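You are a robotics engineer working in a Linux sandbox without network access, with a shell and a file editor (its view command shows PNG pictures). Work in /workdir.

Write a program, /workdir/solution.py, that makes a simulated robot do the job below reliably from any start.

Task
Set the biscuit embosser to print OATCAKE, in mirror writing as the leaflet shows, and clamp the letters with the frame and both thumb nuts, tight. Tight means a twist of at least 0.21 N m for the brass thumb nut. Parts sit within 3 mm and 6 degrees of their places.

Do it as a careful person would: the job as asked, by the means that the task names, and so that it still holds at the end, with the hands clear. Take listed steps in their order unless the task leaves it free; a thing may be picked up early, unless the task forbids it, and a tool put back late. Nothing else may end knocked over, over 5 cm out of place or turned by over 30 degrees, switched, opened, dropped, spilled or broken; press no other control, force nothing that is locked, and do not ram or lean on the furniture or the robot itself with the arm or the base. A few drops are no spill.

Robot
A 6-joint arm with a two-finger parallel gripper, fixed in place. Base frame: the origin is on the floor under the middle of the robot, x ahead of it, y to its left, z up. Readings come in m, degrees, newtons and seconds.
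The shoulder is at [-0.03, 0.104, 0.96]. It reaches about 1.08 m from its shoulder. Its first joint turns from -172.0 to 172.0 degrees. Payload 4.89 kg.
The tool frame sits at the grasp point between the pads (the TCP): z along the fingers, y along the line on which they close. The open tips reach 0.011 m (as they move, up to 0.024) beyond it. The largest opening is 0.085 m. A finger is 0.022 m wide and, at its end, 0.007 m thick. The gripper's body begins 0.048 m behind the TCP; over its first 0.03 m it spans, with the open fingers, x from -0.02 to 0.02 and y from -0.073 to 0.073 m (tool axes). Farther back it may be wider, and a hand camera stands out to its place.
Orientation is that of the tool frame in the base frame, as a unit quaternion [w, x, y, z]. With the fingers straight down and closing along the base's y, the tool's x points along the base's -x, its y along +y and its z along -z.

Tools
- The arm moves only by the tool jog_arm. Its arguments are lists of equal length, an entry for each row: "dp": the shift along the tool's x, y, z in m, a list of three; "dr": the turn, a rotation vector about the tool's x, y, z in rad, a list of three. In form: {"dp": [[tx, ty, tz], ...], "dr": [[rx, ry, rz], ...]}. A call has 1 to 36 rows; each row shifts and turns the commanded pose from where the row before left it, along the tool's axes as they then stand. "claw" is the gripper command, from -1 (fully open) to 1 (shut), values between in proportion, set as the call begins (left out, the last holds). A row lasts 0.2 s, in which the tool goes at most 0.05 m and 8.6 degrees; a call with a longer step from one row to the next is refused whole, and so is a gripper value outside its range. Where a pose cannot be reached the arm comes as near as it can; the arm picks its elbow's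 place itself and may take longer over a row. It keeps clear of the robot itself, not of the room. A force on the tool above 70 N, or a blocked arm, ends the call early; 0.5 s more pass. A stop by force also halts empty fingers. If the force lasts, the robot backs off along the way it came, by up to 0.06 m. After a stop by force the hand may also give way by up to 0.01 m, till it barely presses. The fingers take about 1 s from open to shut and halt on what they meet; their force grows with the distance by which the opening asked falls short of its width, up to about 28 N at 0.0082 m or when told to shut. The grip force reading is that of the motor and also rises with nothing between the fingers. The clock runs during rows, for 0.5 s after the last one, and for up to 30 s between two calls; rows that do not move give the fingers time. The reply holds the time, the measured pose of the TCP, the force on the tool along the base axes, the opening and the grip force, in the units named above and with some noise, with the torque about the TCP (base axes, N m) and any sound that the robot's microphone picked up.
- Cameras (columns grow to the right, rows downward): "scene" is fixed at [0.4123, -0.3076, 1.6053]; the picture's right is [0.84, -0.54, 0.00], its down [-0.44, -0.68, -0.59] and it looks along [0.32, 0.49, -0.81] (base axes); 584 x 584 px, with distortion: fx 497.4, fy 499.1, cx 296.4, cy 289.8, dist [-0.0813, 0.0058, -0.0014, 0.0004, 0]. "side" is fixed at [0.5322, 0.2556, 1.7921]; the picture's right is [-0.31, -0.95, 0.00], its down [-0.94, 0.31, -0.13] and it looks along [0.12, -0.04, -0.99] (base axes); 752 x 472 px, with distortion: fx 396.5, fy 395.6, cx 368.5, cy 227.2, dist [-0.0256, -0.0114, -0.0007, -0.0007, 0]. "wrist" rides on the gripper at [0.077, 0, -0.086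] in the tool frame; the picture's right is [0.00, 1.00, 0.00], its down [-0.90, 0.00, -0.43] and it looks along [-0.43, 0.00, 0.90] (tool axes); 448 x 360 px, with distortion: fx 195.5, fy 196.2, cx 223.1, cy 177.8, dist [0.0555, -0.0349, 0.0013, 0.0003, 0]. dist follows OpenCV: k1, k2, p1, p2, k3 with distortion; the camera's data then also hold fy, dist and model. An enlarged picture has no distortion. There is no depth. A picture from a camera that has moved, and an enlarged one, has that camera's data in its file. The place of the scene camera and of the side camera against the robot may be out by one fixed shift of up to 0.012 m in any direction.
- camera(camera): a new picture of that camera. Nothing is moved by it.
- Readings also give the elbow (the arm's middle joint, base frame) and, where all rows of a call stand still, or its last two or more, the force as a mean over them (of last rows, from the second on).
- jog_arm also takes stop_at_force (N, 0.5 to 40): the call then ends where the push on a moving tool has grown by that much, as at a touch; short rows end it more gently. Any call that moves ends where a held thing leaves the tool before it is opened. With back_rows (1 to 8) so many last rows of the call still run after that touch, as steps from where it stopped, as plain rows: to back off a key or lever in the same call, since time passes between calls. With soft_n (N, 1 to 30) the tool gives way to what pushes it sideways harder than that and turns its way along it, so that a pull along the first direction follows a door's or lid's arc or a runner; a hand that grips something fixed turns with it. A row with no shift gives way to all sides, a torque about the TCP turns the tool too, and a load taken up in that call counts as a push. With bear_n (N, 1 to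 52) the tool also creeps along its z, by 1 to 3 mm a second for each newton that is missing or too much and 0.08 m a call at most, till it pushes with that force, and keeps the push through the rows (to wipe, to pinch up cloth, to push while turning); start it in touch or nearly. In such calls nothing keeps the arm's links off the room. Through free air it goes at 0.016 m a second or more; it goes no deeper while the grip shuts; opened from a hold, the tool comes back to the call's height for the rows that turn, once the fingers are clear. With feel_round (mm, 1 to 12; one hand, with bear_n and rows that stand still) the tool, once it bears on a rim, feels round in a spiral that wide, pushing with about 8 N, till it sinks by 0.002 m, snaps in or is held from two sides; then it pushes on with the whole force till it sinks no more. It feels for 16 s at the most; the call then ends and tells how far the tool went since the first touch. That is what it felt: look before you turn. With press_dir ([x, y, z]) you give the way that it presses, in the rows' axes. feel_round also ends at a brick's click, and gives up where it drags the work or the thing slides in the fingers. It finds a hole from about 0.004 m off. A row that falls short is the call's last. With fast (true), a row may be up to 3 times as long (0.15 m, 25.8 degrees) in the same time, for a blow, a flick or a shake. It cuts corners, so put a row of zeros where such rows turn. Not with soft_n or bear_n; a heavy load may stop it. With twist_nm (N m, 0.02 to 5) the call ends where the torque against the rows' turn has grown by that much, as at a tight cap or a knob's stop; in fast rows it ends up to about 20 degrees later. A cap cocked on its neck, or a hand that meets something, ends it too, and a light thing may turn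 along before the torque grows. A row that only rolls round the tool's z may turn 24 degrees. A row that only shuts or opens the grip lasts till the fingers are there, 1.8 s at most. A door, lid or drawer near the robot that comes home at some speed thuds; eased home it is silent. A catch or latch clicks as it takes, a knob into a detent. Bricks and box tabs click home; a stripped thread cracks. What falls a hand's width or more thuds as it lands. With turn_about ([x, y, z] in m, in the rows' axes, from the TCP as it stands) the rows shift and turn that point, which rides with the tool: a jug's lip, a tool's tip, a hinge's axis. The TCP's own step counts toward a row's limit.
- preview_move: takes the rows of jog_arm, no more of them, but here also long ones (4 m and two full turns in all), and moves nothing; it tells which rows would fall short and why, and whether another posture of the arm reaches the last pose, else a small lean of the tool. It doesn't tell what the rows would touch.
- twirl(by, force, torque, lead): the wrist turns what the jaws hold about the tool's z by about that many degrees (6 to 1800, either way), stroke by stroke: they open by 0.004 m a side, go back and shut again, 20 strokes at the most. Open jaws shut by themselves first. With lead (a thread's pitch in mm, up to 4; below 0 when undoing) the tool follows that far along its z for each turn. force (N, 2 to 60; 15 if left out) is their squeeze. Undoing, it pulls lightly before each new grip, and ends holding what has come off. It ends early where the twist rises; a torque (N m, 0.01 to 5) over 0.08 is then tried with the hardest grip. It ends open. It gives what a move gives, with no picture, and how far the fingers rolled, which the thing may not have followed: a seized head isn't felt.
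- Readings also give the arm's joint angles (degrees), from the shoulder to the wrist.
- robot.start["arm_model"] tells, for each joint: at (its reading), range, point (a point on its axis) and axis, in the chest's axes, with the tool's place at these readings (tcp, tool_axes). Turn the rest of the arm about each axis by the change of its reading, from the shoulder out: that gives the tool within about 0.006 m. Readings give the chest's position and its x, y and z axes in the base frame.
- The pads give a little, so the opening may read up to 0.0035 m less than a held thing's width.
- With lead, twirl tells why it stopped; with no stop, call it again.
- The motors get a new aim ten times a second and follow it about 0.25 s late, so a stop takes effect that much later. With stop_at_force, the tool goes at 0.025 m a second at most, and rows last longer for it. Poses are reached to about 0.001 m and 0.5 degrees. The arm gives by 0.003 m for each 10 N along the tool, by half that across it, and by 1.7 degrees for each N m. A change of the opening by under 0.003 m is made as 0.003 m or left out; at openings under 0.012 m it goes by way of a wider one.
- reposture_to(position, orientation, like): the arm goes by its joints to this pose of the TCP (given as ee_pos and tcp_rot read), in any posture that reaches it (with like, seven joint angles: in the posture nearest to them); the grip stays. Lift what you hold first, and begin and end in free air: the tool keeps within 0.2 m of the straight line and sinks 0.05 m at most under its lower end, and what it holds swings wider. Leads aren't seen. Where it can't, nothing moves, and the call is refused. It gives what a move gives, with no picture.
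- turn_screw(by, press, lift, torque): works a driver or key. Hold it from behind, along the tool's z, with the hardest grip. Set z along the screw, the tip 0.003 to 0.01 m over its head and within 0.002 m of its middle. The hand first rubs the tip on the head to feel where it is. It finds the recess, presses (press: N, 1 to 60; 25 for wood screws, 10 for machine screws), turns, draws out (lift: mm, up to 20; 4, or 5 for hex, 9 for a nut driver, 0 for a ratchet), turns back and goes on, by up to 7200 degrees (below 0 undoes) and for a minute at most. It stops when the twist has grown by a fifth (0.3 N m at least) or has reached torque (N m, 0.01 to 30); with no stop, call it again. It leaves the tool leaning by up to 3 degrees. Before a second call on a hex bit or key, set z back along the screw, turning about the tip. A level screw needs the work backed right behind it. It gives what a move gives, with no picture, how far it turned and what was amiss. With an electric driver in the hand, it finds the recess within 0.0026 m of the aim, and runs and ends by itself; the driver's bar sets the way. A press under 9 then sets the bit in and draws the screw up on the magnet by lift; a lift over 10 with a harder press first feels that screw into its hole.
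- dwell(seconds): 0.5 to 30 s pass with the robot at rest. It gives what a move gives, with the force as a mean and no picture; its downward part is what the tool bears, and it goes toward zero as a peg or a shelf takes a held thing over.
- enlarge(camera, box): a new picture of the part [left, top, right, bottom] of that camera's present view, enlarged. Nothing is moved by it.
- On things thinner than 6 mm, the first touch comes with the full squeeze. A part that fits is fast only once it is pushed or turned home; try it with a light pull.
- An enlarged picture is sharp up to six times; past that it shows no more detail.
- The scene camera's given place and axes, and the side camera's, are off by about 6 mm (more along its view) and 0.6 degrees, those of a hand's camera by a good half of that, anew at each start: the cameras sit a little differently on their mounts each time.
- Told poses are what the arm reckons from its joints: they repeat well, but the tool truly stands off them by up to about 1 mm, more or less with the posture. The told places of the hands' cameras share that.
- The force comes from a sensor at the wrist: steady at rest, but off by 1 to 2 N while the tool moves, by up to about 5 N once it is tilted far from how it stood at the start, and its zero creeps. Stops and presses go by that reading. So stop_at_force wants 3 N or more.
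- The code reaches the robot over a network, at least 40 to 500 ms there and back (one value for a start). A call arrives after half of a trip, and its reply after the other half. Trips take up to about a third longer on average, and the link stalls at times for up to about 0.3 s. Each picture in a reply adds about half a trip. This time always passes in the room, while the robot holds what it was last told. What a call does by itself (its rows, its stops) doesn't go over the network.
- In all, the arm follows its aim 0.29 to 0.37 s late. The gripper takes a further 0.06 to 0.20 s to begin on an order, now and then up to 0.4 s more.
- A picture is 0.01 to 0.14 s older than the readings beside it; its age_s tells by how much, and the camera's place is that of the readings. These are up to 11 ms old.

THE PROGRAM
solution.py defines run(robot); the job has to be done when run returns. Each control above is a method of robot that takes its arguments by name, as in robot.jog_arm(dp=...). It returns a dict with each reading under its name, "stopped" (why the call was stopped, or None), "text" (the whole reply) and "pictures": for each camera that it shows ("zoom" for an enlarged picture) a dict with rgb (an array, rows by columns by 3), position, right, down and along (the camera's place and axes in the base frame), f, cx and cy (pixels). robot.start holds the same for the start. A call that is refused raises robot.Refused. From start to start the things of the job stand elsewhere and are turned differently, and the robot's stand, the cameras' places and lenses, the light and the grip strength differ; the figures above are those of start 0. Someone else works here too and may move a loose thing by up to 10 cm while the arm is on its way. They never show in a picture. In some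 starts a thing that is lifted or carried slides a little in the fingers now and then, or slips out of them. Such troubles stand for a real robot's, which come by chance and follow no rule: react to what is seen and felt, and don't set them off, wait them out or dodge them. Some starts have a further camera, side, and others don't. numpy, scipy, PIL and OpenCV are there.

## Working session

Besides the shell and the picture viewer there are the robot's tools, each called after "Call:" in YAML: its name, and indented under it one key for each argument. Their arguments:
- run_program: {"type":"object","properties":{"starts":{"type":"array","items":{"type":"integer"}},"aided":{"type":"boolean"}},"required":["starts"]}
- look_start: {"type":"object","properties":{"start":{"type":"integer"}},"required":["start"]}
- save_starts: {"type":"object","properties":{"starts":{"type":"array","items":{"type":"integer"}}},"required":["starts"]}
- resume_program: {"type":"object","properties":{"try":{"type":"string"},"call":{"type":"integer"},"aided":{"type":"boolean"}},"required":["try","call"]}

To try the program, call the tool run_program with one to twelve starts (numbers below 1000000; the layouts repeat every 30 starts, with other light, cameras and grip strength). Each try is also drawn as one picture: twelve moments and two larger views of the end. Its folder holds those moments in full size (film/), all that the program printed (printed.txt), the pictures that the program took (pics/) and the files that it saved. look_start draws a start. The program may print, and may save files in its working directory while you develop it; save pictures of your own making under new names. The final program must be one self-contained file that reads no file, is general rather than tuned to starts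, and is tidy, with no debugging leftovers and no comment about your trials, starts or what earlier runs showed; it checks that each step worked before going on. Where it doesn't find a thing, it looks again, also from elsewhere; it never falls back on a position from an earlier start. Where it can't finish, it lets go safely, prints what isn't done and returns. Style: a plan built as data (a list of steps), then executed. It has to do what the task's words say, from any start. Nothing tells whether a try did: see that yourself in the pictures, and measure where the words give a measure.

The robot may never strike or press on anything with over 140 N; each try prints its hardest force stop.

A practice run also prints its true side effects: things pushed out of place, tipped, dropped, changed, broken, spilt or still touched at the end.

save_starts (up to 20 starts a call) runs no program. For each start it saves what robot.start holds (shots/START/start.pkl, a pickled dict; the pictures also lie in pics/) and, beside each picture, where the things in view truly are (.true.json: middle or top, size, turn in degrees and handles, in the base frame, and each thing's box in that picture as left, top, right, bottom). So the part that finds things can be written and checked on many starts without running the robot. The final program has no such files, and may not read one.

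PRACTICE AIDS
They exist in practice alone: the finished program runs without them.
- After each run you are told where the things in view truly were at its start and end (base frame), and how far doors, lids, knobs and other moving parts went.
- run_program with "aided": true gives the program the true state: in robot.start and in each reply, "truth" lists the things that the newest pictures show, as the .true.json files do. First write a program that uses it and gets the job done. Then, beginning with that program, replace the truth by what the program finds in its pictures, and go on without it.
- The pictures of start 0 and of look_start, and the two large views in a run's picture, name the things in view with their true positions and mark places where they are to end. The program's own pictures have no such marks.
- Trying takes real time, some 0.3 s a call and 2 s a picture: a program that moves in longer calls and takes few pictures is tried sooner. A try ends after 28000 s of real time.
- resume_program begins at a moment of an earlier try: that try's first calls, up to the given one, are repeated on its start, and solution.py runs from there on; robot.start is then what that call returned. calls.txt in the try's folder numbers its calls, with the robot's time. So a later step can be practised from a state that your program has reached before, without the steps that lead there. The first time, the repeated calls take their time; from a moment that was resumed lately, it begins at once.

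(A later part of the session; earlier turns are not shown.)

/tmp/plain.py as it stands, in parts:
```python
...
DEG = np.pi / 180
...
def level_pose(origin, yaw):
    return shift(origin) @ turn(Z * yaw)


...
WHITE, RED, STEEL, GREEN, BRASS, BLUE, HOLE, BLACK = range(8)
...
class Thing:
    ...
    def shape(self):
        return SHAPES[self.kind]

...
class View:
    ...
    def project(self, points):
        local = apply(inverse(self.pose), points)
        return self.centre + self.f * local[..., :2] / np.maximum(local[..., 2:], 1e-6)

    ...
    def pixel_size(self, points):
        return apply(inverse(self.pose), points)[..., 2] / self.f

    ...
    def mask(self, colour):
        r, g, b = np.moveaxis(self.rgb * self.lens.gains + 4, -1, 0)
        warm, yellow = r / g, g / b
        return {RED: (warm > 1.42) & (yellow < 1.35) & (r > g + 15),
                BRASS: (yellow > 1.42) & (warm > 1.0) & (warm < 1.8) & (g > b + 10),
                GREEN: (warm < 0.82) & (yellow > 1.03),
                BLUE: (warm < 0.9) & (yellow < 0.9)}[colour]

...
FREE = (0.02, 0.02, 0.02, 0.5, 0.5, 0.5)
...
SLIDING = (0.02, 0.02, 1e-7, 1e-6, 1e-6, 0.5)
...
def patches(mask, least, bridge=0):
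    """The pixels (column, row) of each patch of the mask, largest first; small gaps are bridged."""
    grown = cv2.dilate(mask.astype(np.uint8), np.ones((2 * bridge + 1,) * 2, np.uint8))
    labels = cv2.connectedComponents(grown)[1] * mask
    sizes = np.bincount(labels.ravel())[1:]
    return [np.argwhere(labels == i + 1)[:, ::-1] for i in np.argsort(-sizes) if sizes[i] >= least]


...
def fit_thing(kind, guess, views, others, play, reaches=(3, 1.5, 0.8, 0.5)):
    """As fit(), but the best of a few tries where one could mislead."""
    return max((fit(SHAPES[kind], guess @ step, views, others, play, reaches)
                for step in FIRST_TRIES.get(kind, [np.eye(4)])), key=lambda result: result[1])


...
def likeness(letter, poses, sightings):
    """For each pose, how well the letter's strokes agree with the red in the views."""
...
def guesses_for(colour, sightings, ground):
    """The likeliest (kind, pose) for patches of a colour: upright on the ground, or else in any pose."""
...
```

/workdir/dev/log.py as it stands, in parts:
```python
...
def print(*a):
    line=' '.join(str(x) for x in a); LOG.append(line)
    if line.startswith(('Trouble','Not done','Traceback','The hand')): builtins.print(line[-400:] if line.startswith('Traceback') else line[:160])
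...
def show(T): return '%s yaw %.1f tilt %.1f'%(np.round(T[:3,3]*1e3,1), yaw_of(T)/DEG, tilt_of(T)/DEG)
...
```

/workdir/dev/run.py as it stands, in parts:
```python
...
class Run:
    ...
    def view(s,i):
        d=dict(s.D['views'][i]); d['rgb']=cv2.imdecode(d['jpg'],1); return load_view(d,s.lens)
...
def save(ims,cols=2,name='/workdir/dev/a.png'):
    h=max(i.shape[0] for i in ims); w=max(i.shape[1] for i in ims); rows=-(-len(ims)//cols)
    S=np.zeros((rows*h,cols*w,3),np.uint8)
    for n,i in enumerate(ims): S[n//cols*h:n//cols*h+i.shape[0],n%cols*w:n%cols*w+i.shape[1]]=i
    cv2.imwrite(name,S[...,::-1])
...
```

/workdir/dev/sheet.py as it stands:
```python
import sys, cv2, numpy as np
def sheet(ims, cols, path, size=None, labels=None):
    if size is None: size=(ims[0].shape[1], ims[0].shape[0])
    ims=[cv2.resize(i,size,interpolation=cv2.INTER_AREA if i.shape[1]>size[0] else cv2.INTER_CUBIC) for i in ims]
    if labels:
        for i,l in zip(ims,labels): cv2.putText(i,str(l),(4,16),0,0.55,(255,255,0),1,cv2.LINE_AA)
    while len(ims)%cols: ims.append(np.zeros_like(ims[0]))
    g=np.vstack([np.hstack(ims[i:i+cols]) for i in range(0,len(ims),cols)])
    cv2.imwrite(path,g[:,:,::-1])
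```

```bash
cd /workdir; cat /tmp/sub.py; ls runs | tail -20; for s in 81 60; do echo == $s; sed -n '/lay_frame/,/put_nut/p' runs/022_start$s/log.txt | cut -c1-220 | head -70; done
```

```text
def sub(f,a,b):
    f='/workdir/'+f; s=open(f).read(); assert s.count(a)==1,(f,s.count(a),a); open(f,'w').write(s.replace(a,b))
def between(f,a,b,new):
    f='/workdir/'+f; s=open(f).read(); i=s.index(a); j=s.index(b,i) if b else len(s); open(f,'w').write(s[:i]+new+s[j:])
018_start29
018_start35
018_start37
018_start6
019_start10
020_start35
021_start35
022_start35
022_start60
022_start61
022_start62
022_start68
022_start73
022_start75
022_start76
022_start80
022_start81
022_start85
022_start88
023_start81
== 81
#377 t721 v130 lay_frame
#377 t721 v130 pick frame grip(c0.0 w52) 0.068
       fit95 frame v [130, 131, 132] [-1.06 -0.02  1.59 -0.   -0.   -0.1 ] 0.89
#390 t740 v136   hold change [ 0.61 -0.05 -0.1  -0.01 -0.07  0.27] total [ 0.9  -0.05 -0.3  -0.01 -0.07  0.27] v 133 [0.84]
       fit96 assembly v [136, 137, 138] [ 0.25  0.68  0.    0.   -0.    0.03] 0.65
#393 t740 v139 lower 0.026 0.003 0
     #399 {'dp': 17, 'stop_at_force': 6} p [874.8 173.3 803.8] F [-0.1, 0.1, 0.5] T [-0.02, -0.05, 0.01] w 0.0521 stopped in row 13: the force on the tool changed by as much as was ask
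     #400 {'dp': 4, 'bear_n': 8} p [875.  173.4 803.6] F [-1.2, -0.1, 5.4] T [-0.12, 0.03, 0.03] w 0.0521 None
#400 t756 v139   lowered False [ -0.17  -0.18 -12.04  -0.17   0.4   -0.12]
#405 t759 v142   hold change [-0.13 -0.11  0.08 -0.01 -5.36 -0.48] total [ 0.77 -0.16 -0.22 -0.01 -5.44 -0.21] v 139 [0.36, 0.4, 0.38, 0.78, 0.78, 0.83, 0.83, 0.74, 0.82]
       fit97 assembly v [142, 143, 144] [ 0.13 -1.27 -0.    0.    0.    0.04] 0.13
Trouble at 'lay the frame over the letters': the bed is not where it was
#408 t759 v145 let_go
#409 t764 v145 set_down
     #412 {'dp': 10, 'stop_at_force': 4} p [675.5 199.  784.9] F [-0.2, -0.2, -0.8] T [0.12, -0.02, 0.03] w 0.0521 stopped in row 9: the force on the tool changed by as much as was aske
#414 t775 v145 survey
       fit98 board v [145, 146, 147] [ 0.11  0.41  2.73  0.   -0.    0.07] 0.58
       fit99 frame v [145, 146, 147] [-0.24 -0.13  3.32 -0.    0.   -0.02] 0.93
       fit100 frame v [145, 146, 147] [-0.25 -0.13 -8.7  -0.    0.   -0.02] 0.93
       fit101 frame v [145, 146, 147] [-0.19 -0.75  5.25 -1.83 -0.23 -0.1 ] 0.97
       fit102 frame v [145, 146, 147] [-0.18 -0.76 -6.72 -1.84 -0.23 -0.1 ] 0.97
       fit103 assembly v [146, 147, 150] [-0.76 -1.5   0.    0.    0.   -0.14] 0.75
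       fit104 assembly v [146, 147, 150] [ 2.4  -0.83  0.   -0.   -0.   -0.29] 0.13
       fit105 assembly v [146, 147, 150] [ 1.35 -5.91 -0.   -0.    0.    0.08] 0.15
       fit106 assembly v [153, 154] [-0.64  0.3   0.    0.   -0.   -0.13] 0.64
       fit107 T v [153, 154] [ 0.49  0.09 -0.    0.   -0.   -0.19] 0.78
       fit108 E v [153, 154] [ 0.13  0.04  0.    0.   -0.    0.05] 0.81
       fit109 C v [153, 154] [ 0.18  0.07 -0.    0.   -0.   -0.36] 0.73
       fit110 A v [153, 154] [ 0.15 -0.05  0.   -0.   -0.   -0.45] 0.90
       fit111 A v [153, 154] [-0.42  0.02 -0.    0.    0.   -0.12] 0.81
       fit112 O v [153, 154] [-0.3   0.32  0.    0.    0.   -0.77] 0.87
       fit113 K v [153, 154] [-0.46  0.07 -0.    0.   -0.   -0.32] 0.71
       identify R [854.9 468.7 749.5] yaw -93.9 tilt 0.0 0.86 v [149, 150]
       identify L [764.2  -0.9 749.5] yaw -81.2 tilt 0.0 0.93 v [151]
       identify nut [716.8 480.7 749.5] yaw 26.1 tilt 0.0 0.79 v [147, 148, 149, 150]
       identify nut [587.7 -32.8 739.5] yaw 13.9 tilt 0.0 0.88 v [145, 146]
   level 749.5 [('bed', [849, 164, 774], 0), ('T', [853, 138, 777], 0), ('E', [840, 241, 777], 0), ('C', [849, 164, 777], 0), ('A', [856, 112, 777], 0), ('A', [846, 190, 777], 0), ('O', [859, 86, 777], 0), ('K', [843, 21
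#434 t814 v155 ready_bed
#434 t814 v155 set_block 2
#434 t814 v155 set_block 1
#434 t814 v155 set_block 0
#434 t814 v155 set_block 6
#434 t814 v155 set_block 5
#434 t814 v155 set_block 4
#434 t814 v155 set_block 3
#434 t814 v155 check_letters
       fit114 assembly v [155, 156] [-0.35  0.23  0.    0.   -0.   -0.01] 0.67
       fit115 T v [155, 156] [ 0.92  0.04 -0.    0.   -0.   -0.3 ] 0.76
       fit116 E v [155, 156] [ 0.4  -0.22  0.   -0.   -0.    0.08] 0.79
       fit117 C v [155, 156] [ 0.6  -0.02 -0.    0.   -0.   -0.73] 0.70
       fit118 A v [155, 156] [ 0.54  0.06  0.    0.   -0.   -0.57] 0.88
       fit119 A v [155, 156] [-0.02 -0.09 -0.    0.    0.   -0.09] 0.83
       fit120 O v [155, 156] [-0.69  0.23  0.    0.    0.   -0.73] 0.90
       fit121 K v [155, 156] [-0.12 -0.02 -0.    0.   -0.   -0.26] 0.76
#438 t826 v157 lay_frame
#438 t826 v157 pick frame grip(c0.0 w52) 0.068
       fit122 frame v [157, 158, 159] [-0.77  0.46  0.2   0.    0.   -0.12] 0.91
#451 t846 v163   hold change [ 0.11 -0.11 -0.12 -0.02  0.01  0.02] total [-0.21 -0.11 -0.67 -0.02  0.01  0.02] v 160 [0.84]
       fit123 assembly v [163, 164, 165] [ 0.78  0.45  0.    0.   -0.    0.15] 0.65
#454 t846 v166 lower 0.026 0.003 0
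     #460 {'dp': 17, 'stop_at_force': 6} p [849.8 163.2 804.1] F [0.2, 0.9, -2.1] T [0.02, 0.03, 0.01] w 0.0521 stopped in row 13: the force on the tool changed by as much as was ask
     #461 {'dp': 4, 'bear_n': 8} p [850.  163.3 804. ] F [-3.0, 0.3, 8.3] T [-0.02, 0.09, 0.02] w 0.0521 None
#461 t861 v166   lowered False [ -0.12   0.2  -12.07  -0.04   0.31   0.07]
#466 t864 v169   hold change [ 0.08 -0.04  0.05 -0.01 -5.31 -0.12] total [-0.14 -0.15 -0.62 -0.03 -5.3  -0.1 ] v 166 [0.41, 0.43, 0.39, 0.78, 0.78, 0.83, 0.83, 0.73, 0.82]
       fit124 assembly v [169, 170, 171] [ 0.5   0.68 -0.   -0.    0.   -0.56] 0.15
Trouble at 'lay the frame over the letters': the bed is not where it was
#469 t864 v172 let_go
#470 t869 v172 set_down
     #473 {'dp': 10, 'stop_at_force': 4} p [676.2 198.4 785.5] F [0.1, 0.1, -0.1] T [-0.04, 0.0, 0.01] w 0.0521 stopped in row 9: the force on the tool changed by as much as was aske
#475 t880 v172 survey
== 60
#236 t386 v76 lay_frame
#236 t386 v76 pick frame grip(c0.0 w52) 0.068
       fit50 frame v [76, 77, 78] [-0.05 -0.37 -0.71 -0.    0.    0.07] 0.86
     #246 {'dp': 5} p [816.9 187.6 828.7] F [0.8, 0.4, -0.7] T [-0.06, 0.09, 0.0] w 0.0389 stopped in row 5: the held thing left the tool; the commanded pose is 
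Trouble at 'lay the frame over the letters': the arm was stopped on its way (stopped in row 5: the held thing left the tool; the commanded pose is now the measured one)
#246 t402 v79 let_go
#247 t403 v79 survey
       fit51 board v [79, 80, 81] [ 0.08 -0.21  3.72  0.   -0.    0.08] 0.59
       fit52 frame v [79, 80, 81] [ 0.82  3.08 -9.25 -0.    0.    0.19] 0.89
       fit53 frame v [79, 80, 81] [  0.83   3.09 -21.25  -0.     0.     0.19] 0.89
       fit54 frame v [79, 80, 81] [ 0.83  3.06 -9.26 -0.34  0.08  0.2 ] 0.89
       fit55 frame v [79, 80, 81] [  0.83   3.06 -21.28  -0.34   0.09   0.2 ] 0.88
       fit56 assembly v [84, 85] [ 0.19  1.69  0.    0.   -0.   -0.04] 0.69
       fit57 assembly v [84, 85] [ 0.33  0.49  0.    0.   -0.   -0.13] 0.69
       fit58 assembly v [84, 85] [-2.24  3.19  0.    0.   -0.   -0.92] 0.17
       fit59 assembly v [87, 88] [-0.52 -0.63  0.    0.    0.    0.1 ] 0.63
       fit60 E v [87, 88] [-0.31  0.29  0.   -0.   -0.    0.36] 0.83
       fit61 K v [87, 88] [-0.31  0.17 -0.   -0.   -0.    0.66] 0.77
       fit62 A v [87, 88] [-0.03  0.22 -0.   -0.    0.    0.99] 0.73
       fit63 A v [87, 88] [ 0.06 -0.21  0.   -0.   -0.   -0.48] 0.85
       fit64 C v [87, 88] [ 0.21  0.2  -0.   -0.    0.    0.5 ] 0.78
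       fit65 T v [87, 88] [ 0.75  0.08 -0.   -0.   -0.    0.3 ] 0.73
       fit66 O v [87, 88] [-0.54 -0.55  0.    0.    0.   -0.58] 0.82
       identify R [905.9 470.1 748.9] yaw -92.9 tilt 0.0 0.81 v [83, 84]
       identify L [815.5  -1.  748.9] yaw -81.0 tilt 0.0 0.92 v [85]
       identify nut [654.4 492.6 738.9] yaw 16.1 tilt 0.0 0.58 v [81, 82]
#267 t436 v89 inspect 4
       identify nut [657.9 493.2 742.4] yaw 8.2 tilt 17.9 0.94 v [89, 90, 91, 92]
       identify nut [ 653.5 -115.1  738.9] yaw 18.2 tilt 0.0 0.92 v [79]
#275 t452 v93 inspect 4
       identify nut [ 657.6 -115.4  742.2] yaw 19.0 tilt 17.7 0.92 v [93, 94, 95, 96]
   level 748.9 [('bed', [865, 200, 773], 0), ('E', [865, 278, 776], 0), ('K', [865, 252, 776], 0), ('A', [865, 226, 776], 0), ('A', [865, 148, 776], 0), ('C', [865, 200, 776], 0), ('T', [865, 174, 776], 0), ('O', [865, 1
#283 t470 v97 ready_bed
#283 t470 v97 set_block 2
#283 t470 v97 set_block 1
#283 t470 v97 set_block 0
#283 t470 v97 set_block 6
#283 t470 v97 set_block 5
#283 t470 v97 set_block 4
#283 t470 v97 set_block 3
#283 t470 v97 check_letters
       fit67 assembly v [97, 98] [-0.11 -0.03  0.    0.    0.   -0.  ] 0.62
       fit68 E v [97, 98] [-0.16  0.51  0.   -0.   -0.    0.55] 0.84
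       fit69 K v [97, 98] [-0.27  0.18 -0.   -0.   -0.    0.68] 0.75
       fit70 A v [97, 98] [ 0.01  0.2  -0.   -0.    0.    0.9 ] 0.74
       fit71 A v [97, 98] [ 0.   -0.37  0.   -0.   -0.   -0.46] 0.85
       fit72 C v [97, 98] [ 0.26  0.2  -0.   -0.    0.    0.42] 0.78
       fit73 T v [97, 98] [ 0.81  0.1  -0.   -0.   -0.    0.29] 0.70
       fit74 O v [97, 98] [-0.48 -0.34  0.    0.    0.   -0.67] 0.85
#287 t484 v99 lay_frame
Trouble at 'lay the frame over the letters': the frame could not be taken
#287 t484 v99 let_go
#288 t486 v99 survey
       fit75 board v [99, 100, 101] [ 0.05  0.24  3.09  0.   -0.   -0.12] 0.60
       fit76 frame v [99, 100, 101] [ 0.09  2.87 -9.06 -0.    0.    0.3 ] 0.91
       fit77 frame v [99, 100, 101] [  0.09   2.88 -21.07  -0.     0.     0.3 ] 0.91
       fit78 frame v [99, 100, 101] [ 0.05  2.86 -9.07 -0.1   0.1   0.31] 0.91
       fit79 frame v [99, 100, 101] [  0.06   2.86 -21.07  -0.11   0.09   0.31] 0.91
       fit80 assembly v [104, 105] [-1.72  1.53  0.    0.   -0.    0.03] 0.70
       fit81 assembly v [104, 105] [ 0.83  0.74  0.    0.   -0.   -0.15] 0.70
       fit82 assembly v [104, 105] [ 0.08  4.07  0.    0.    0.   -0.48] 0.21
       fit83 assembly v [107, 108] [-0.54 -0.79  0.   -0.    0.    0.17] 0.66
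       fit84 E v [107, 108] [-0.51  0.62  0.   -0.   -0.    0.48] 0.82
       fit85 K v [107, 108] [-0.27  0.22 -0.   -0.    0.    0.75] 0.79
       fit86 A v [107, 108] [-0.01  0.23 -0.   -0.    0.    0.84] 0.72
       fit87 A v [107, 108] [ 0.05 -0.47  0.   -0.   -0.   -0.31] 0.84
       fit88 C v [107, 108] [ 0.19  0.22 -0.   -0.    0.    0.55] 0.79
       fit89 T v [107, 108] [ 0.72 -0.   -0.   -0.   -0.    0.24] 0.77
       fit90 O v [107, 108] [-0.49 -0.28  0.    0.    0.   -0.54] 0.86
       identify R [905.7 469.9 748.9] yaw -93.1 tilt 0.0 0.84 v [103, 104]
```

```bash
cd /workdir; cat dev/run.py; cat dev/calls.py; cat dev/truth.py; cat dev/lib.py | head -50
```

```text
import sys; sys.path.insert(0,'/workdir/dev')
from lib import *
class Run:
    def __init__(s,name):
        s.dir=glob.glob('/workdir/runs/'+name)[0]; s.D=pickle.load(open(s.dir+'/dev.pkl','rb')); s.lens=Lens(); s.lens.mount=s.D['mount']; s.lens.gains=s.D['gains']; s.fits=s.D['fits']
    def view(s,i):
        d=dict(s.D['views'][i]); d['rgb']=cv2.imdecode(d['jpg'],1); return load_view(d,s.lens)
    def fit(s,n):
        f=s.fits[n]
        if f.get('prisms'): SHAPES['assembly']=Shape(f['prisms'],2.0,0.5)
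        return f['kind'],f['guess'],f['pose'],[s.view(i) for i in f['views']],[(SHAPES[k],p) for k,p in f['others']]
    def pics(s,n,which='pose',pose=None,scale=2):
        k,g,p,V,O=s.fit(n); p=pose if pose is not None else p if which=='pose' else g
        return [draw_found(v,SHAPES[k],p,O,scale) for v in V]
def save(ims,cols=2,name='/workdir/dev/a.png'):
    h=max(i.shape[0] for i in ims); w=max(i.shape[1] for i in ims); rows=-(-len(ims)//cols)
    S=np.zeros((rows*h,cols*w,3),np.uint8)
    for n,i in enumerate(ims): S[n//cols*h:n//cols*h+i.shape[0],n%cols*w:n%cols*w+i.shape[1]]=i
    cv2.imwrite(name,S[...,::-1])
if __name__=='__main__':
    R=Run(sys.argv[1]); ims=[]
    for a in sys.argv[2:]:
        if a[0]=='v': ims.append(cv2.resize(np.uint8(R.view(int(a[1:])).rgb),None,fx=1.5,fy=1.5))
        elif a[0]=='g': ims+=R.pics(int(a[1:]),'guess',scale=1.5)
        else: ims+=R.pics(int(a),scale=1.5)
    save(ims,2 if len(ims)<5 else 3)
from run import *
R=Run(sys.argv[1])
for n in range(int(sys.argv[2]),int(sys.argv[3])+1):
    c=R.D['calls'][n-1]
    if c['name']!='jog_arm': print(n,c['name']); continue
    kw=c['kw']; T=tool_pose(c)
    print(n,'t%.1f'%c['t'],len(kw['dp']),np.round(np.sum(kw['dp'],0)*1e3,1),{k:round(v,2) for k,v in kw.items() if k not in('dp','dr')},'p',np.round(T[:3,3]*1e3,1),'yaw %.1f'%(yaw_of(T@FINGERS_DOWN)/DEG),'F',c['wrist_force'],'T',c['ft_torque'],'w',c['gripper_width'],(c['stopped'] or '')[:30],[l for l in c['text'].split('\n') if 'sound' in l.lower()])
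import json,glob
def truth(s):
    out={}
    for f in glob.glob(f'/workdir/shots/{s}/pics/*.true.json'):
        for t in json.load(open(f))['things']:
            out[(t['name'],tuple(t['centre']))]=t
    return list(out.values())
if __name__=='__main__':
    import sys,numpy as np
    for s in sys.argv[1:]:
        print('start',s)
        for t in truth(s): print('  ',t['name'],t['centre'],t['yaw'],t['tilt'],'r %.3f'%np.hypot(t['centre'][0]-.06,t['centre'][1]))
import glob
for _f in sorted(glob.glob('/workdir/src/p[0-9]*.py')):
    exec(compile(open(_f).read(), _f, 'exec'))
import pickle, time, json
from sheet import sheet
def draw(view, shape, pose, others=(), scale=2):
    im = cv2.resize(np.clip(view.rgb,0,255).astype(np.uint8), None, fx=scale, fy=scale, interpolation=cv2.INTER_CUBIC)
    o = Outline(view, shape, pose, others)
    if len(o.points):
        for (u,v),w in zip(view.project(apply(pose,o.points)), o.weights):
            cv2.circle(im, (int(((u+.5)*scale-.5)*16), int(((v+.5)*scale-.5)*16)), 14, (0,255,0) if w>0.5 else (255,0,255), -1, cv2.LINE_AA, 4)
    return im
def show(T): return '%s yaw %.2f tilt %.2f'%(np.round(T[:3,3]*1e3,2), yaw_of(T)/DEG, tilt_of(T)/DEG)
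def load_view(d,lens,opening=None):
    v=View(dict(f=d['f'],cx=d['centre'][0],cy=d['centre'][1],rgb=d['rgb']),d['told'],lens,(hand_shape(opening or d.get('opening',85)),d['tool']))
    v.rgb=d['rgb'].astype(np.float32); return v
def tw(T): return np.round(twist_of(T)*[1e3,1e3,1e3,57.3,57.3,57.3],2)
def draw_found(view,shape,pose,others=(),scale=2,gamma=0.6):
    im=cv2.resize((255*(np.clip(view.rgb,0,255)/255)**gamma).astype(np.uint8),None,fx=scale,fy=scale,interpolation=cv2.INTER_CUBIC)
    o=Outline(view,shape,pose,others)
    if len(o.points):
        o.search(pose,0.5*MM); m=o.residuals(pose)[0]
        allowed=max(1.0,0.3*MM/np.median(view.pixel_size(apply(pose,o.points))))
        for (u,v),t,mm in zip(view.project(apply(pose,o.points)),o.trust,m):
            cv2.circle(im,(int(((u+.5)*scale-.5)*16),int(((v+.5)*scale-.5)*16)),24,(0,255,0) if t>0.5 and abs(mm)<allowed else (255,255,0) if t>0.5 else (0,120,255),-1,cv2.LINE_AA,4)
    return im
```

```bash
cd /workdir; grep -n -B6 -A3 "Trouble" runs/022_start76/log.txt | cut -c1-200 | head -40; grep -n "Trouble\|identify\|inspect\|survey" runs/022_start75/log.txt | cut -c1-170 | head -90
```

```text
58-       fit20 bed v [40, 41] [-0.51 -0.04 -0.    0.    0.    0.18] 0.79
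59-#113 t222 v42 lower 0.008 0.003 0
60-     #119 {'dp': 8, 'stop_at_force': 6} p [912.4 121.5 798.8] F [0.5, 0.1, 0.2] T [0.0, 0.11, -0.02] w 0.0261 stopped in row 8: the force on the tool changed by as much as was aske
61-#119 t235 v42   lowered True [ 0.13  0.04 -0.03 -0.26 -0.1  -0.36]
62-       fit21 bed v [42, 43] [ 3.35  0.45 -0.    0.    0.   -0.17] 0.76
63-       fit22 O v [42] [-3.08 -0.35  0.    0.    0.    0.5 ] 0.72
64:Trouble at 'set letter 1, O': the O does not sit in its pocket
65-#123 t238 v44 let_go
66-#124 t240 v44 survey
67-       fit23 board v [44, 45, 46] [-0.09 -0.35  2.8   0.   -0.    0.1 ] 0.64
--
112-#196 t395 v73 set_down
113-     #199 {'dp': 10, 'stop_at_force': 4} p [704.3 505.8 788.3] F [-1.1, 0.2, 1.1] T [-0.13, -0.14, -0.15] w 0.0261 stopped in row 9: the force on the tool changed by as much as was aske
114-       fit39 K v [73] [ 1.38  0.48 -0.   -0.   -0.   -0.22] 0.91
115-#203 t413 v74 pick K grip(c0.0 w26) 0.042
116-       fit40 K v [74] [ 0.44 -0.03  0.   -0.   -0.    0.24] 0.87
117-     #211 {'dp': 30} p [741.7 459.6 847.1] F [0.2, 0.1, -0.7] T [-0.01, 0.05, 0.0] w 0.0 stopped in row 7: the held thing left the tool; the commanded pose is 
118:Trouble at 'set letter 6, K': the arm was stopped on its way (stopped in row 7: the held thing left the tool; the commanded pose is now the measured one)
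119-#211 t429 v75 let_go
120-#212 t430 v75 survey
121-       fit41 board v [75, 76, 77] [ 0.07  0.63  2.12  0.   -0.   -0.19] 0.68
1:#0 t0 v0 survey
11:       identify O [757.7 174.6 749.5] yaw 2.4 tilt 0.0 0.94 v [11]
12:       identify C [762.7 105.7 749.5] yaw 107.8 tilt 0.0 0.79 v [11, 12]
13:       identify R [854.9 369.5 749.5] yaw -94.5 tilt 0.0 0.87 v [10, 11]
14:       identify T [786.6 348.6 749.5] yaw 3.8 tilt 0.0 0.82 v [10, 11]
15:       identify A [ 819.6 -248.1  749.5] yaw -63.7 tilt 0.0 0.87 v [13]
16:       identify E [ 893.  -244.   749.5] yaw 22.9 tilt 0.0 0.83 v [13]
17:       identify L [ 764.5 -100.2  749.5] yaw -81.4 tilt 0.0 0.92 v [12]
18:       identify K [591.7 190.5 739.5] yaw 86.7 tilt 0.0 0.95 v [8]
19:       identify K [598.7 142.3 739.5] yaw -12.5 tilt 0.0 0.24 v [7, 8]
20:#32 t58 v16 inspect 1
21:       identify A [610.2 139.7 747.9] yaw -95.9 tilt 28.4 0.86 v [16, 17, 18, 19]
22:       identify nut [632.  309.4 749.5] yaw -12.7 tilt 0.0 0.87 v [8, 9]
23:#40 t77 v20 inspect 4
24:       identify nut [638.7 311.8 752.4] yaw 24.7 tilt 42.7 0.31 v [20, 21, 22, 23]
25:       identify nut [642.3 -78.2 749.5] yaw -5.0 tilt 0.0 0.86 v [7]
36:       identify C [762.9 105.7 749.4] yaw 108.0 tilt 0.0 0.77 v [25, 29, 30]
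37:       identify C [758.1 175.3 749.4] yaw -177.5 tilt 0.0 0.77 v [25, 29, 30]
38:       identify R [854.9 369.7 749.4] yaw -93.4 tilt 0.0 0.83 v [28, 29]
39:       identify T [786.5 348.7 749.4] yaw 3.6 tilt 0.0 0.91 v [28, 29]
40:       identify A [ 820.1 -248.5  749.4] yaw -63.7 tilt 0.0 0.82 v [31]
41:       identify L [ 765.1 -100.1  749.4] yaw -79.9 tilt 0.0 0.80 v [24, 30, 31]
42:       identify K [592.1 190.8 739.4] yaw 87.5 tilt 0.0 0.77 v [25, 26]
43:       identify E [ 893.6 -244.7  749.4] yaw 23.8 tilt 0.0 0.94 v [31]
44:       identify A [597.7 147.4 739.4] yaw -73.7 tilt 0.0 0.27 v [25, 26]
45:#68 t133 v34 inspect 1
46:       identify A [610.2 139.7 747.8] yaw -95.9 tilt 28.4 0.85 v [34, 35, 36, 37]
47:       identify nut [632.2 309.2 749.4] yaw 17.7 tilt 0.0 0.89 v [26, 27]
48:#76 t152 v38 inspect 4
49:       identify nut [631.7 310.1 749.9] yaw 15.3 tilt 0.4 0.92 v [38, 39, 40, 41]
51:       identify nut [642.8 -78.3 749.4] yaw 21.2 tilt 0.0 0.91 v [24, 25]
62:       identify R [854.5 369.6 749.7] yaw -94.2 tilt 0.0 0.87 v [46, 47]
63:       identify C [762.3 106.  749.7] yaw 108.2 tilt 0.0 0.76 v [44, 47, 48]
64:       identify C [757.2 174.3 749.7] yaw -177.3 tilt 0.0 0.85 v [44, 47]
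65:       identify L [764.5 -99.7 749.7] yaw -81.3 tilt 0.0 0.80 v [43, 48, 49]
66:       identify T [786.2 348.7 749.7] yaw 3.7 tilt 0.0 0.83 v [46, 47]
67:       identify A [ 819.3 -248.5  749.7] yaw -63.7 tilt 0.0 0.80 v [48, 49]
68:       identify E [ 892.5 -244.7  749.7] yaw 23.4 tilt 0.0 0.81 v [48, 49]
69:       identify K [591.7 190.4 739.7] yaw 86.0 tilt 0.0 0.83 v [44]
70:       identify A [598.  137.  739.7] yaw -108.7 tilt 0.0 0.35 v [43, 44]
71:#104 t207 v52 inspect 1
72:       identify A [610.1 139.7 747.8] yaw -95.9 tilt 28.4 0.85 v [52, 53, 54, 55]
73:       identify nut [631.6 309.4 749.7] yaw 3.0 tilt 0.0 0.85 v [44, 45]
74:#112 t227 v56 inspect 4
75:       identify nut [638.8 312.  752.6] yaw 25.6 tilt 43.3 0.30 v [56, 57, 58, 59]
76:       identify nut [642.3 -77.4 749.7] yaw 26.0 tilt 0.0 0.80 v [42, 43]
77:       identify blank [634.1 310.  749.7] yaw 91.8 tilt 0.0 0.37 v [44, 45]
78:#120 t244 v60 inspect 0
79:       identify blank [628.8 315.5 745.9] yaw 72.4 tilt 44.1 0.17 v [60, 61, 62, 63]
80:Trouble at 'bring the bed within reach': not found: nut, O
82:#129 t262 v64 survey
93:       identify O [757.6 174.9 749.5] yaw -177.3 tilt 0.0 0.95 v [69]
94:       identify C [762.6 105.9 749.5] yaw 108.1 tilt 0.0 0.78 v [69, 70]
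95:       identify R [854.7 369.4 749.5] yaw -94.8 tilt 0.0 0.84 v [68, 69]
96:       identify T [786.4 348.5 749.5] yaw 3.6 tilt 0.0 0.80 v [68, 69]
97:       identify A [ 819.7 -248.3  749.5] yaw -63.9 tilt 0.0 0.88 v [71]
98:       identify E [ 893.1 -244.3  749.5] yaw 22.9 tilt 0.0 0.84 v [71]
99:       identify K [591.6 190.6 739.5] yaw 86.9 tilt 0.0 0.96 v [66]
100:       identify L [ 764.5 -100.   749.5] yaw -81.2 tilt 0.0 0.91 v [70]
101:       identify A [596.1 143.1 739.5] yaw -80.4 tilt 0.0 0.35 v [65, 66]
102:#149 t299 v74 inspect 1
103:       identify A [610.3 139.8 747.8] yaw -95.9 tilt 28.4 0.85 v [74, 75, 76, 77]
104:       identify nut [632.  309.4 749.5] yaw 17.6 tilt 0.0 0.84 v [66, 67]
105:#157 t318 v78 inspect 4
106:       identify nut [638.6 311.8 752.5] yaw 22.6 tilt 42.3 0.32 v [78, 79, 80, 81]
107:       identify nut [642.  -78.6 749.5] yaw 22.5 tilt 0.0 0.86 v [65]
118:       identify C [763.  105.5 749.4] yaw 108.5 tilt 0.0 0.74 v [83, 87, 88]
119:       identify O [758.2 175.1 749.4] yaw 1.4 tilt 0.0 0.77 v [83, 87, 88]
120:       identify R [854.8 369.4 749.4] yaw -93.3 tilt 0.0 0.80 v [86, 87]
121:       identify A [ 820.3 -248.1  749.4] yaw -63.8 tilt 0.0 0.81 v [89]
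122:       identify T [786.6 348.4 749.4] yaw 3.5 tilt 0.0 0.87 v [86, 87]
123:       identify L [ 765.3 -100.   749.4] yaw -80.0 tilt 0.0 0.76 v [82, 88, 89]
124:       identify K [592.2 190.8 739.4] yaw 87.3 tilt 0.0 0.78 v [83, 84]
125:       identify E [ 893.8 -244.2  749.4] yaw 23.5 tilt 0.0 0.95 v [89]
126:       identify T [601.9 147.  739.4] yaw 110.2 tilt 0.0 0.33 v [83, 84]
127:#185 t374 v92 inspect 1
128:       identify A [610.3 139.7 747.8] yaw -95.9 tilt 28.4 0.84 v [92, 93, 94, 95]
129:       identify nut [632.1 309.3 749.4] yaw 17.0 tilt 0.0 0.87 v [84, 85]
130:#193 t393 v96 inspect 4
131:       identify nut [638.6 312.  752.4] yaw -7.1 tilt 42.9 0.28 v [96, 97, 98, 99]
132:       identify nut [643.  -78.4 749.4] yaw 20.7 tilt 0.0 0.91 v [82, 83]
143:       identify R [854.5 369.7 749.7] yaw -94.1 tilt 0.0 0.88 v [104, 105]
144:       identify C [762.4 105.8 749.7] yaw 108.0 tilt 0.0 0.79 v [102, 105, 106]
145:       identify L [764.6 -99.9 749.7] yaw -81.4 tilt 0.0 0.84 v [101, 106, 107]
146:       identify C [757.1 174.5 749.7] yaw -177.3 tilt 0.0 0.84 v [102, 105]
147:       identify T [786.2 348.8 749.7] yaw 3.8 tilt 0.0 0.83 v [104, 105]
148:       identify E [ 892.6 -244.8  749.7] yaw 23.3 tilt 0.0 0.81 v [106, 107]
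149:       identify A [ 819.3 -248.8  749.7] yaw -64.3 tilt 0.0 0.78 v [106, 107]
150:       identify K [591.9 190.4 739.7] yaw 85.6 tilt 0.0 0.84 v [102]
151:       identify A [598.  136.7 739.7] yaw -109.8 tilt 0.0 0.36 v [101, 102]
```

```bash
cd /workdir/dev; cat > s75.py <<'E'
from run import *
R=Run('022_start75')
board=R.D['board']
def sight(views,colour,point,lim=0.032,least=60,bridge=6):
    out=[]
    for v in views:
        out+=[(v,p) for p in patches(v.mask(colour),least,bridge) if np.linalg.norm(p.mean(0)-v.project(point))*v.pixel_size(point)<lim][:1]
    return out
V=[R.view(i) for i in (20,21,22,23)]
S=sight(V,BRASS,np.array([.632,.3094,.757]))
print(len(S),[len(p) for _,p in S])
ims=[]
for v,p in S:
    im=np.uint8(v.rgb).copy(); m=np.zeros(im.shape[:2],np.uint8); m[p[:,1],p[:,0]]=1
    cv2.drawContours(im,cv2.findContours(m,cv2.RETR_LIST,cv2.CHAIN_APPROX_NONE)[0],-1,(0,255,0),1); ims.append(im)
for k,g in guesses_for(BRASS,S,None):
    p,s=fit_thing(k,g,V,[],FREE); print(show(g),'->',show(p),s)
for ids in ((25,29,30),(44,47),(102,105)):
    V=[R.view(i) for i in ids]; pt=np.array([.7577,.1746,.7715])
    S=sight(V,RED,pt,0.02,25,2); print(ids,[len(p) for _,p in S])
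    S1=[max(S,key=lambda s:len(s[1]))]
    for k,g in guesses_for(RED,S1,0.7495):
        p,s=fit_thing(k,g,V,[],SLIDING); print(' ',k,show(p),'%.2f'%s,'like %.2f %.2f'%(likeness(k,g[None],S1)[0],likeness(k,p[None],S)[0]))
    g=level_pose([.7577,.1746,.7495],2.4*DEG); p,s=fit_thing('O',g,V,[],SLIDING); print('  true O',show(p),'%.2f'%s,'like %.2f'%likeness('O',p[None],S)[0])
    ims.append(np.uint8(S1[0][0].rgb))
save(ims,3)
E
python3 s75.py
```

```text
4 [5301, 11157, 13510, 10983]
[623.57 310.41 768.6 ] yaw 180.00 tilt 135.00 -> [623.44 310.61 769.33] yaw 152.66 tilt 136.57 0.21970965629308992
[635.94 309.51 752.28] yaw 1.24 tilt 30.00 -> [638.3  310.55 752.33] yaw 33.16 tilt 39.95 0.2432059218135623
[637.48 307.3  754.15] yaw 7.86 tilt 45.00 -> [638.64 307.81 753.9 ] yaw 34.61 tilt 46.93 0.27512220277950594
[639.34 315.87 754.51] yaw -19.42 tilt 60.00 -> [639.23 314.02 754.65] yaw -17.47 tilt 61.65 0.2804782326932209
[638.55 313.99 752.37] yaw -7.86 tilt 45.00 -> [638.72 311.8  752.43] yaw 24.38 tilt 42.58 0.3175965994660012
[639.07 311.38 752.57] yaw 0.00 tilt 45.00 -> [638.8  311.66 752.62] yaw 10.67 tilt 42.50 0.2930623345607693
(25, 29, 30) [50, 281, 128]
  O [758.12 175.24 749.5 ] yaw 1.63 tilt 0.00 0.76 like 0.81 0.59
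  C [758.14 175.24 749.5 ] yaw -178.67 tilt 0.00 0.74 like 0.71 0.52
  R [758.02 175.03 749.5 ] yaw 1.52 tilt 0.00 0.55 like 0.36 0.31
  true O [758.12 175.24 749.5 ] yaw 1.62 tilt 0.00 0.76 like 0.59
(44, 47) [45, 263]
  O [757.3  174.16 749.5 ] yaw 2.48 tilt 0.00 0.86 like 0.81 0.51
  C [757.25 174.18 749.5 ] yaw -177.36 tilt 0.00 0.86 like 0.72 0.49
  E [757.08 174.17 749.5 ] yaw -177.21 tilt 0.00 0.69 like 0.36 0.33
  true O [757.3  174.16 749.5 ] yaw 2.49 tilt 0.00 0.85 like 0.51
(102, 105) [55, 258]
  O [757.18 174.38 749.5 ] yaw -177.36 tilt 0.00 0.83 like 0.82 0.45
  C [757.13 174.41 749.5 ] yaw -177.32 tilt 0.00 0.84 like 0.72 0.42
  E [756.99 174.38 749.5 ] yaw -177.30 tilt 0.00 0.67 like 0.37 0.31
  true O [757.18 174.38 749.5 ] yaw 2.64 tilt 0.00 0.84 like 0.45
```

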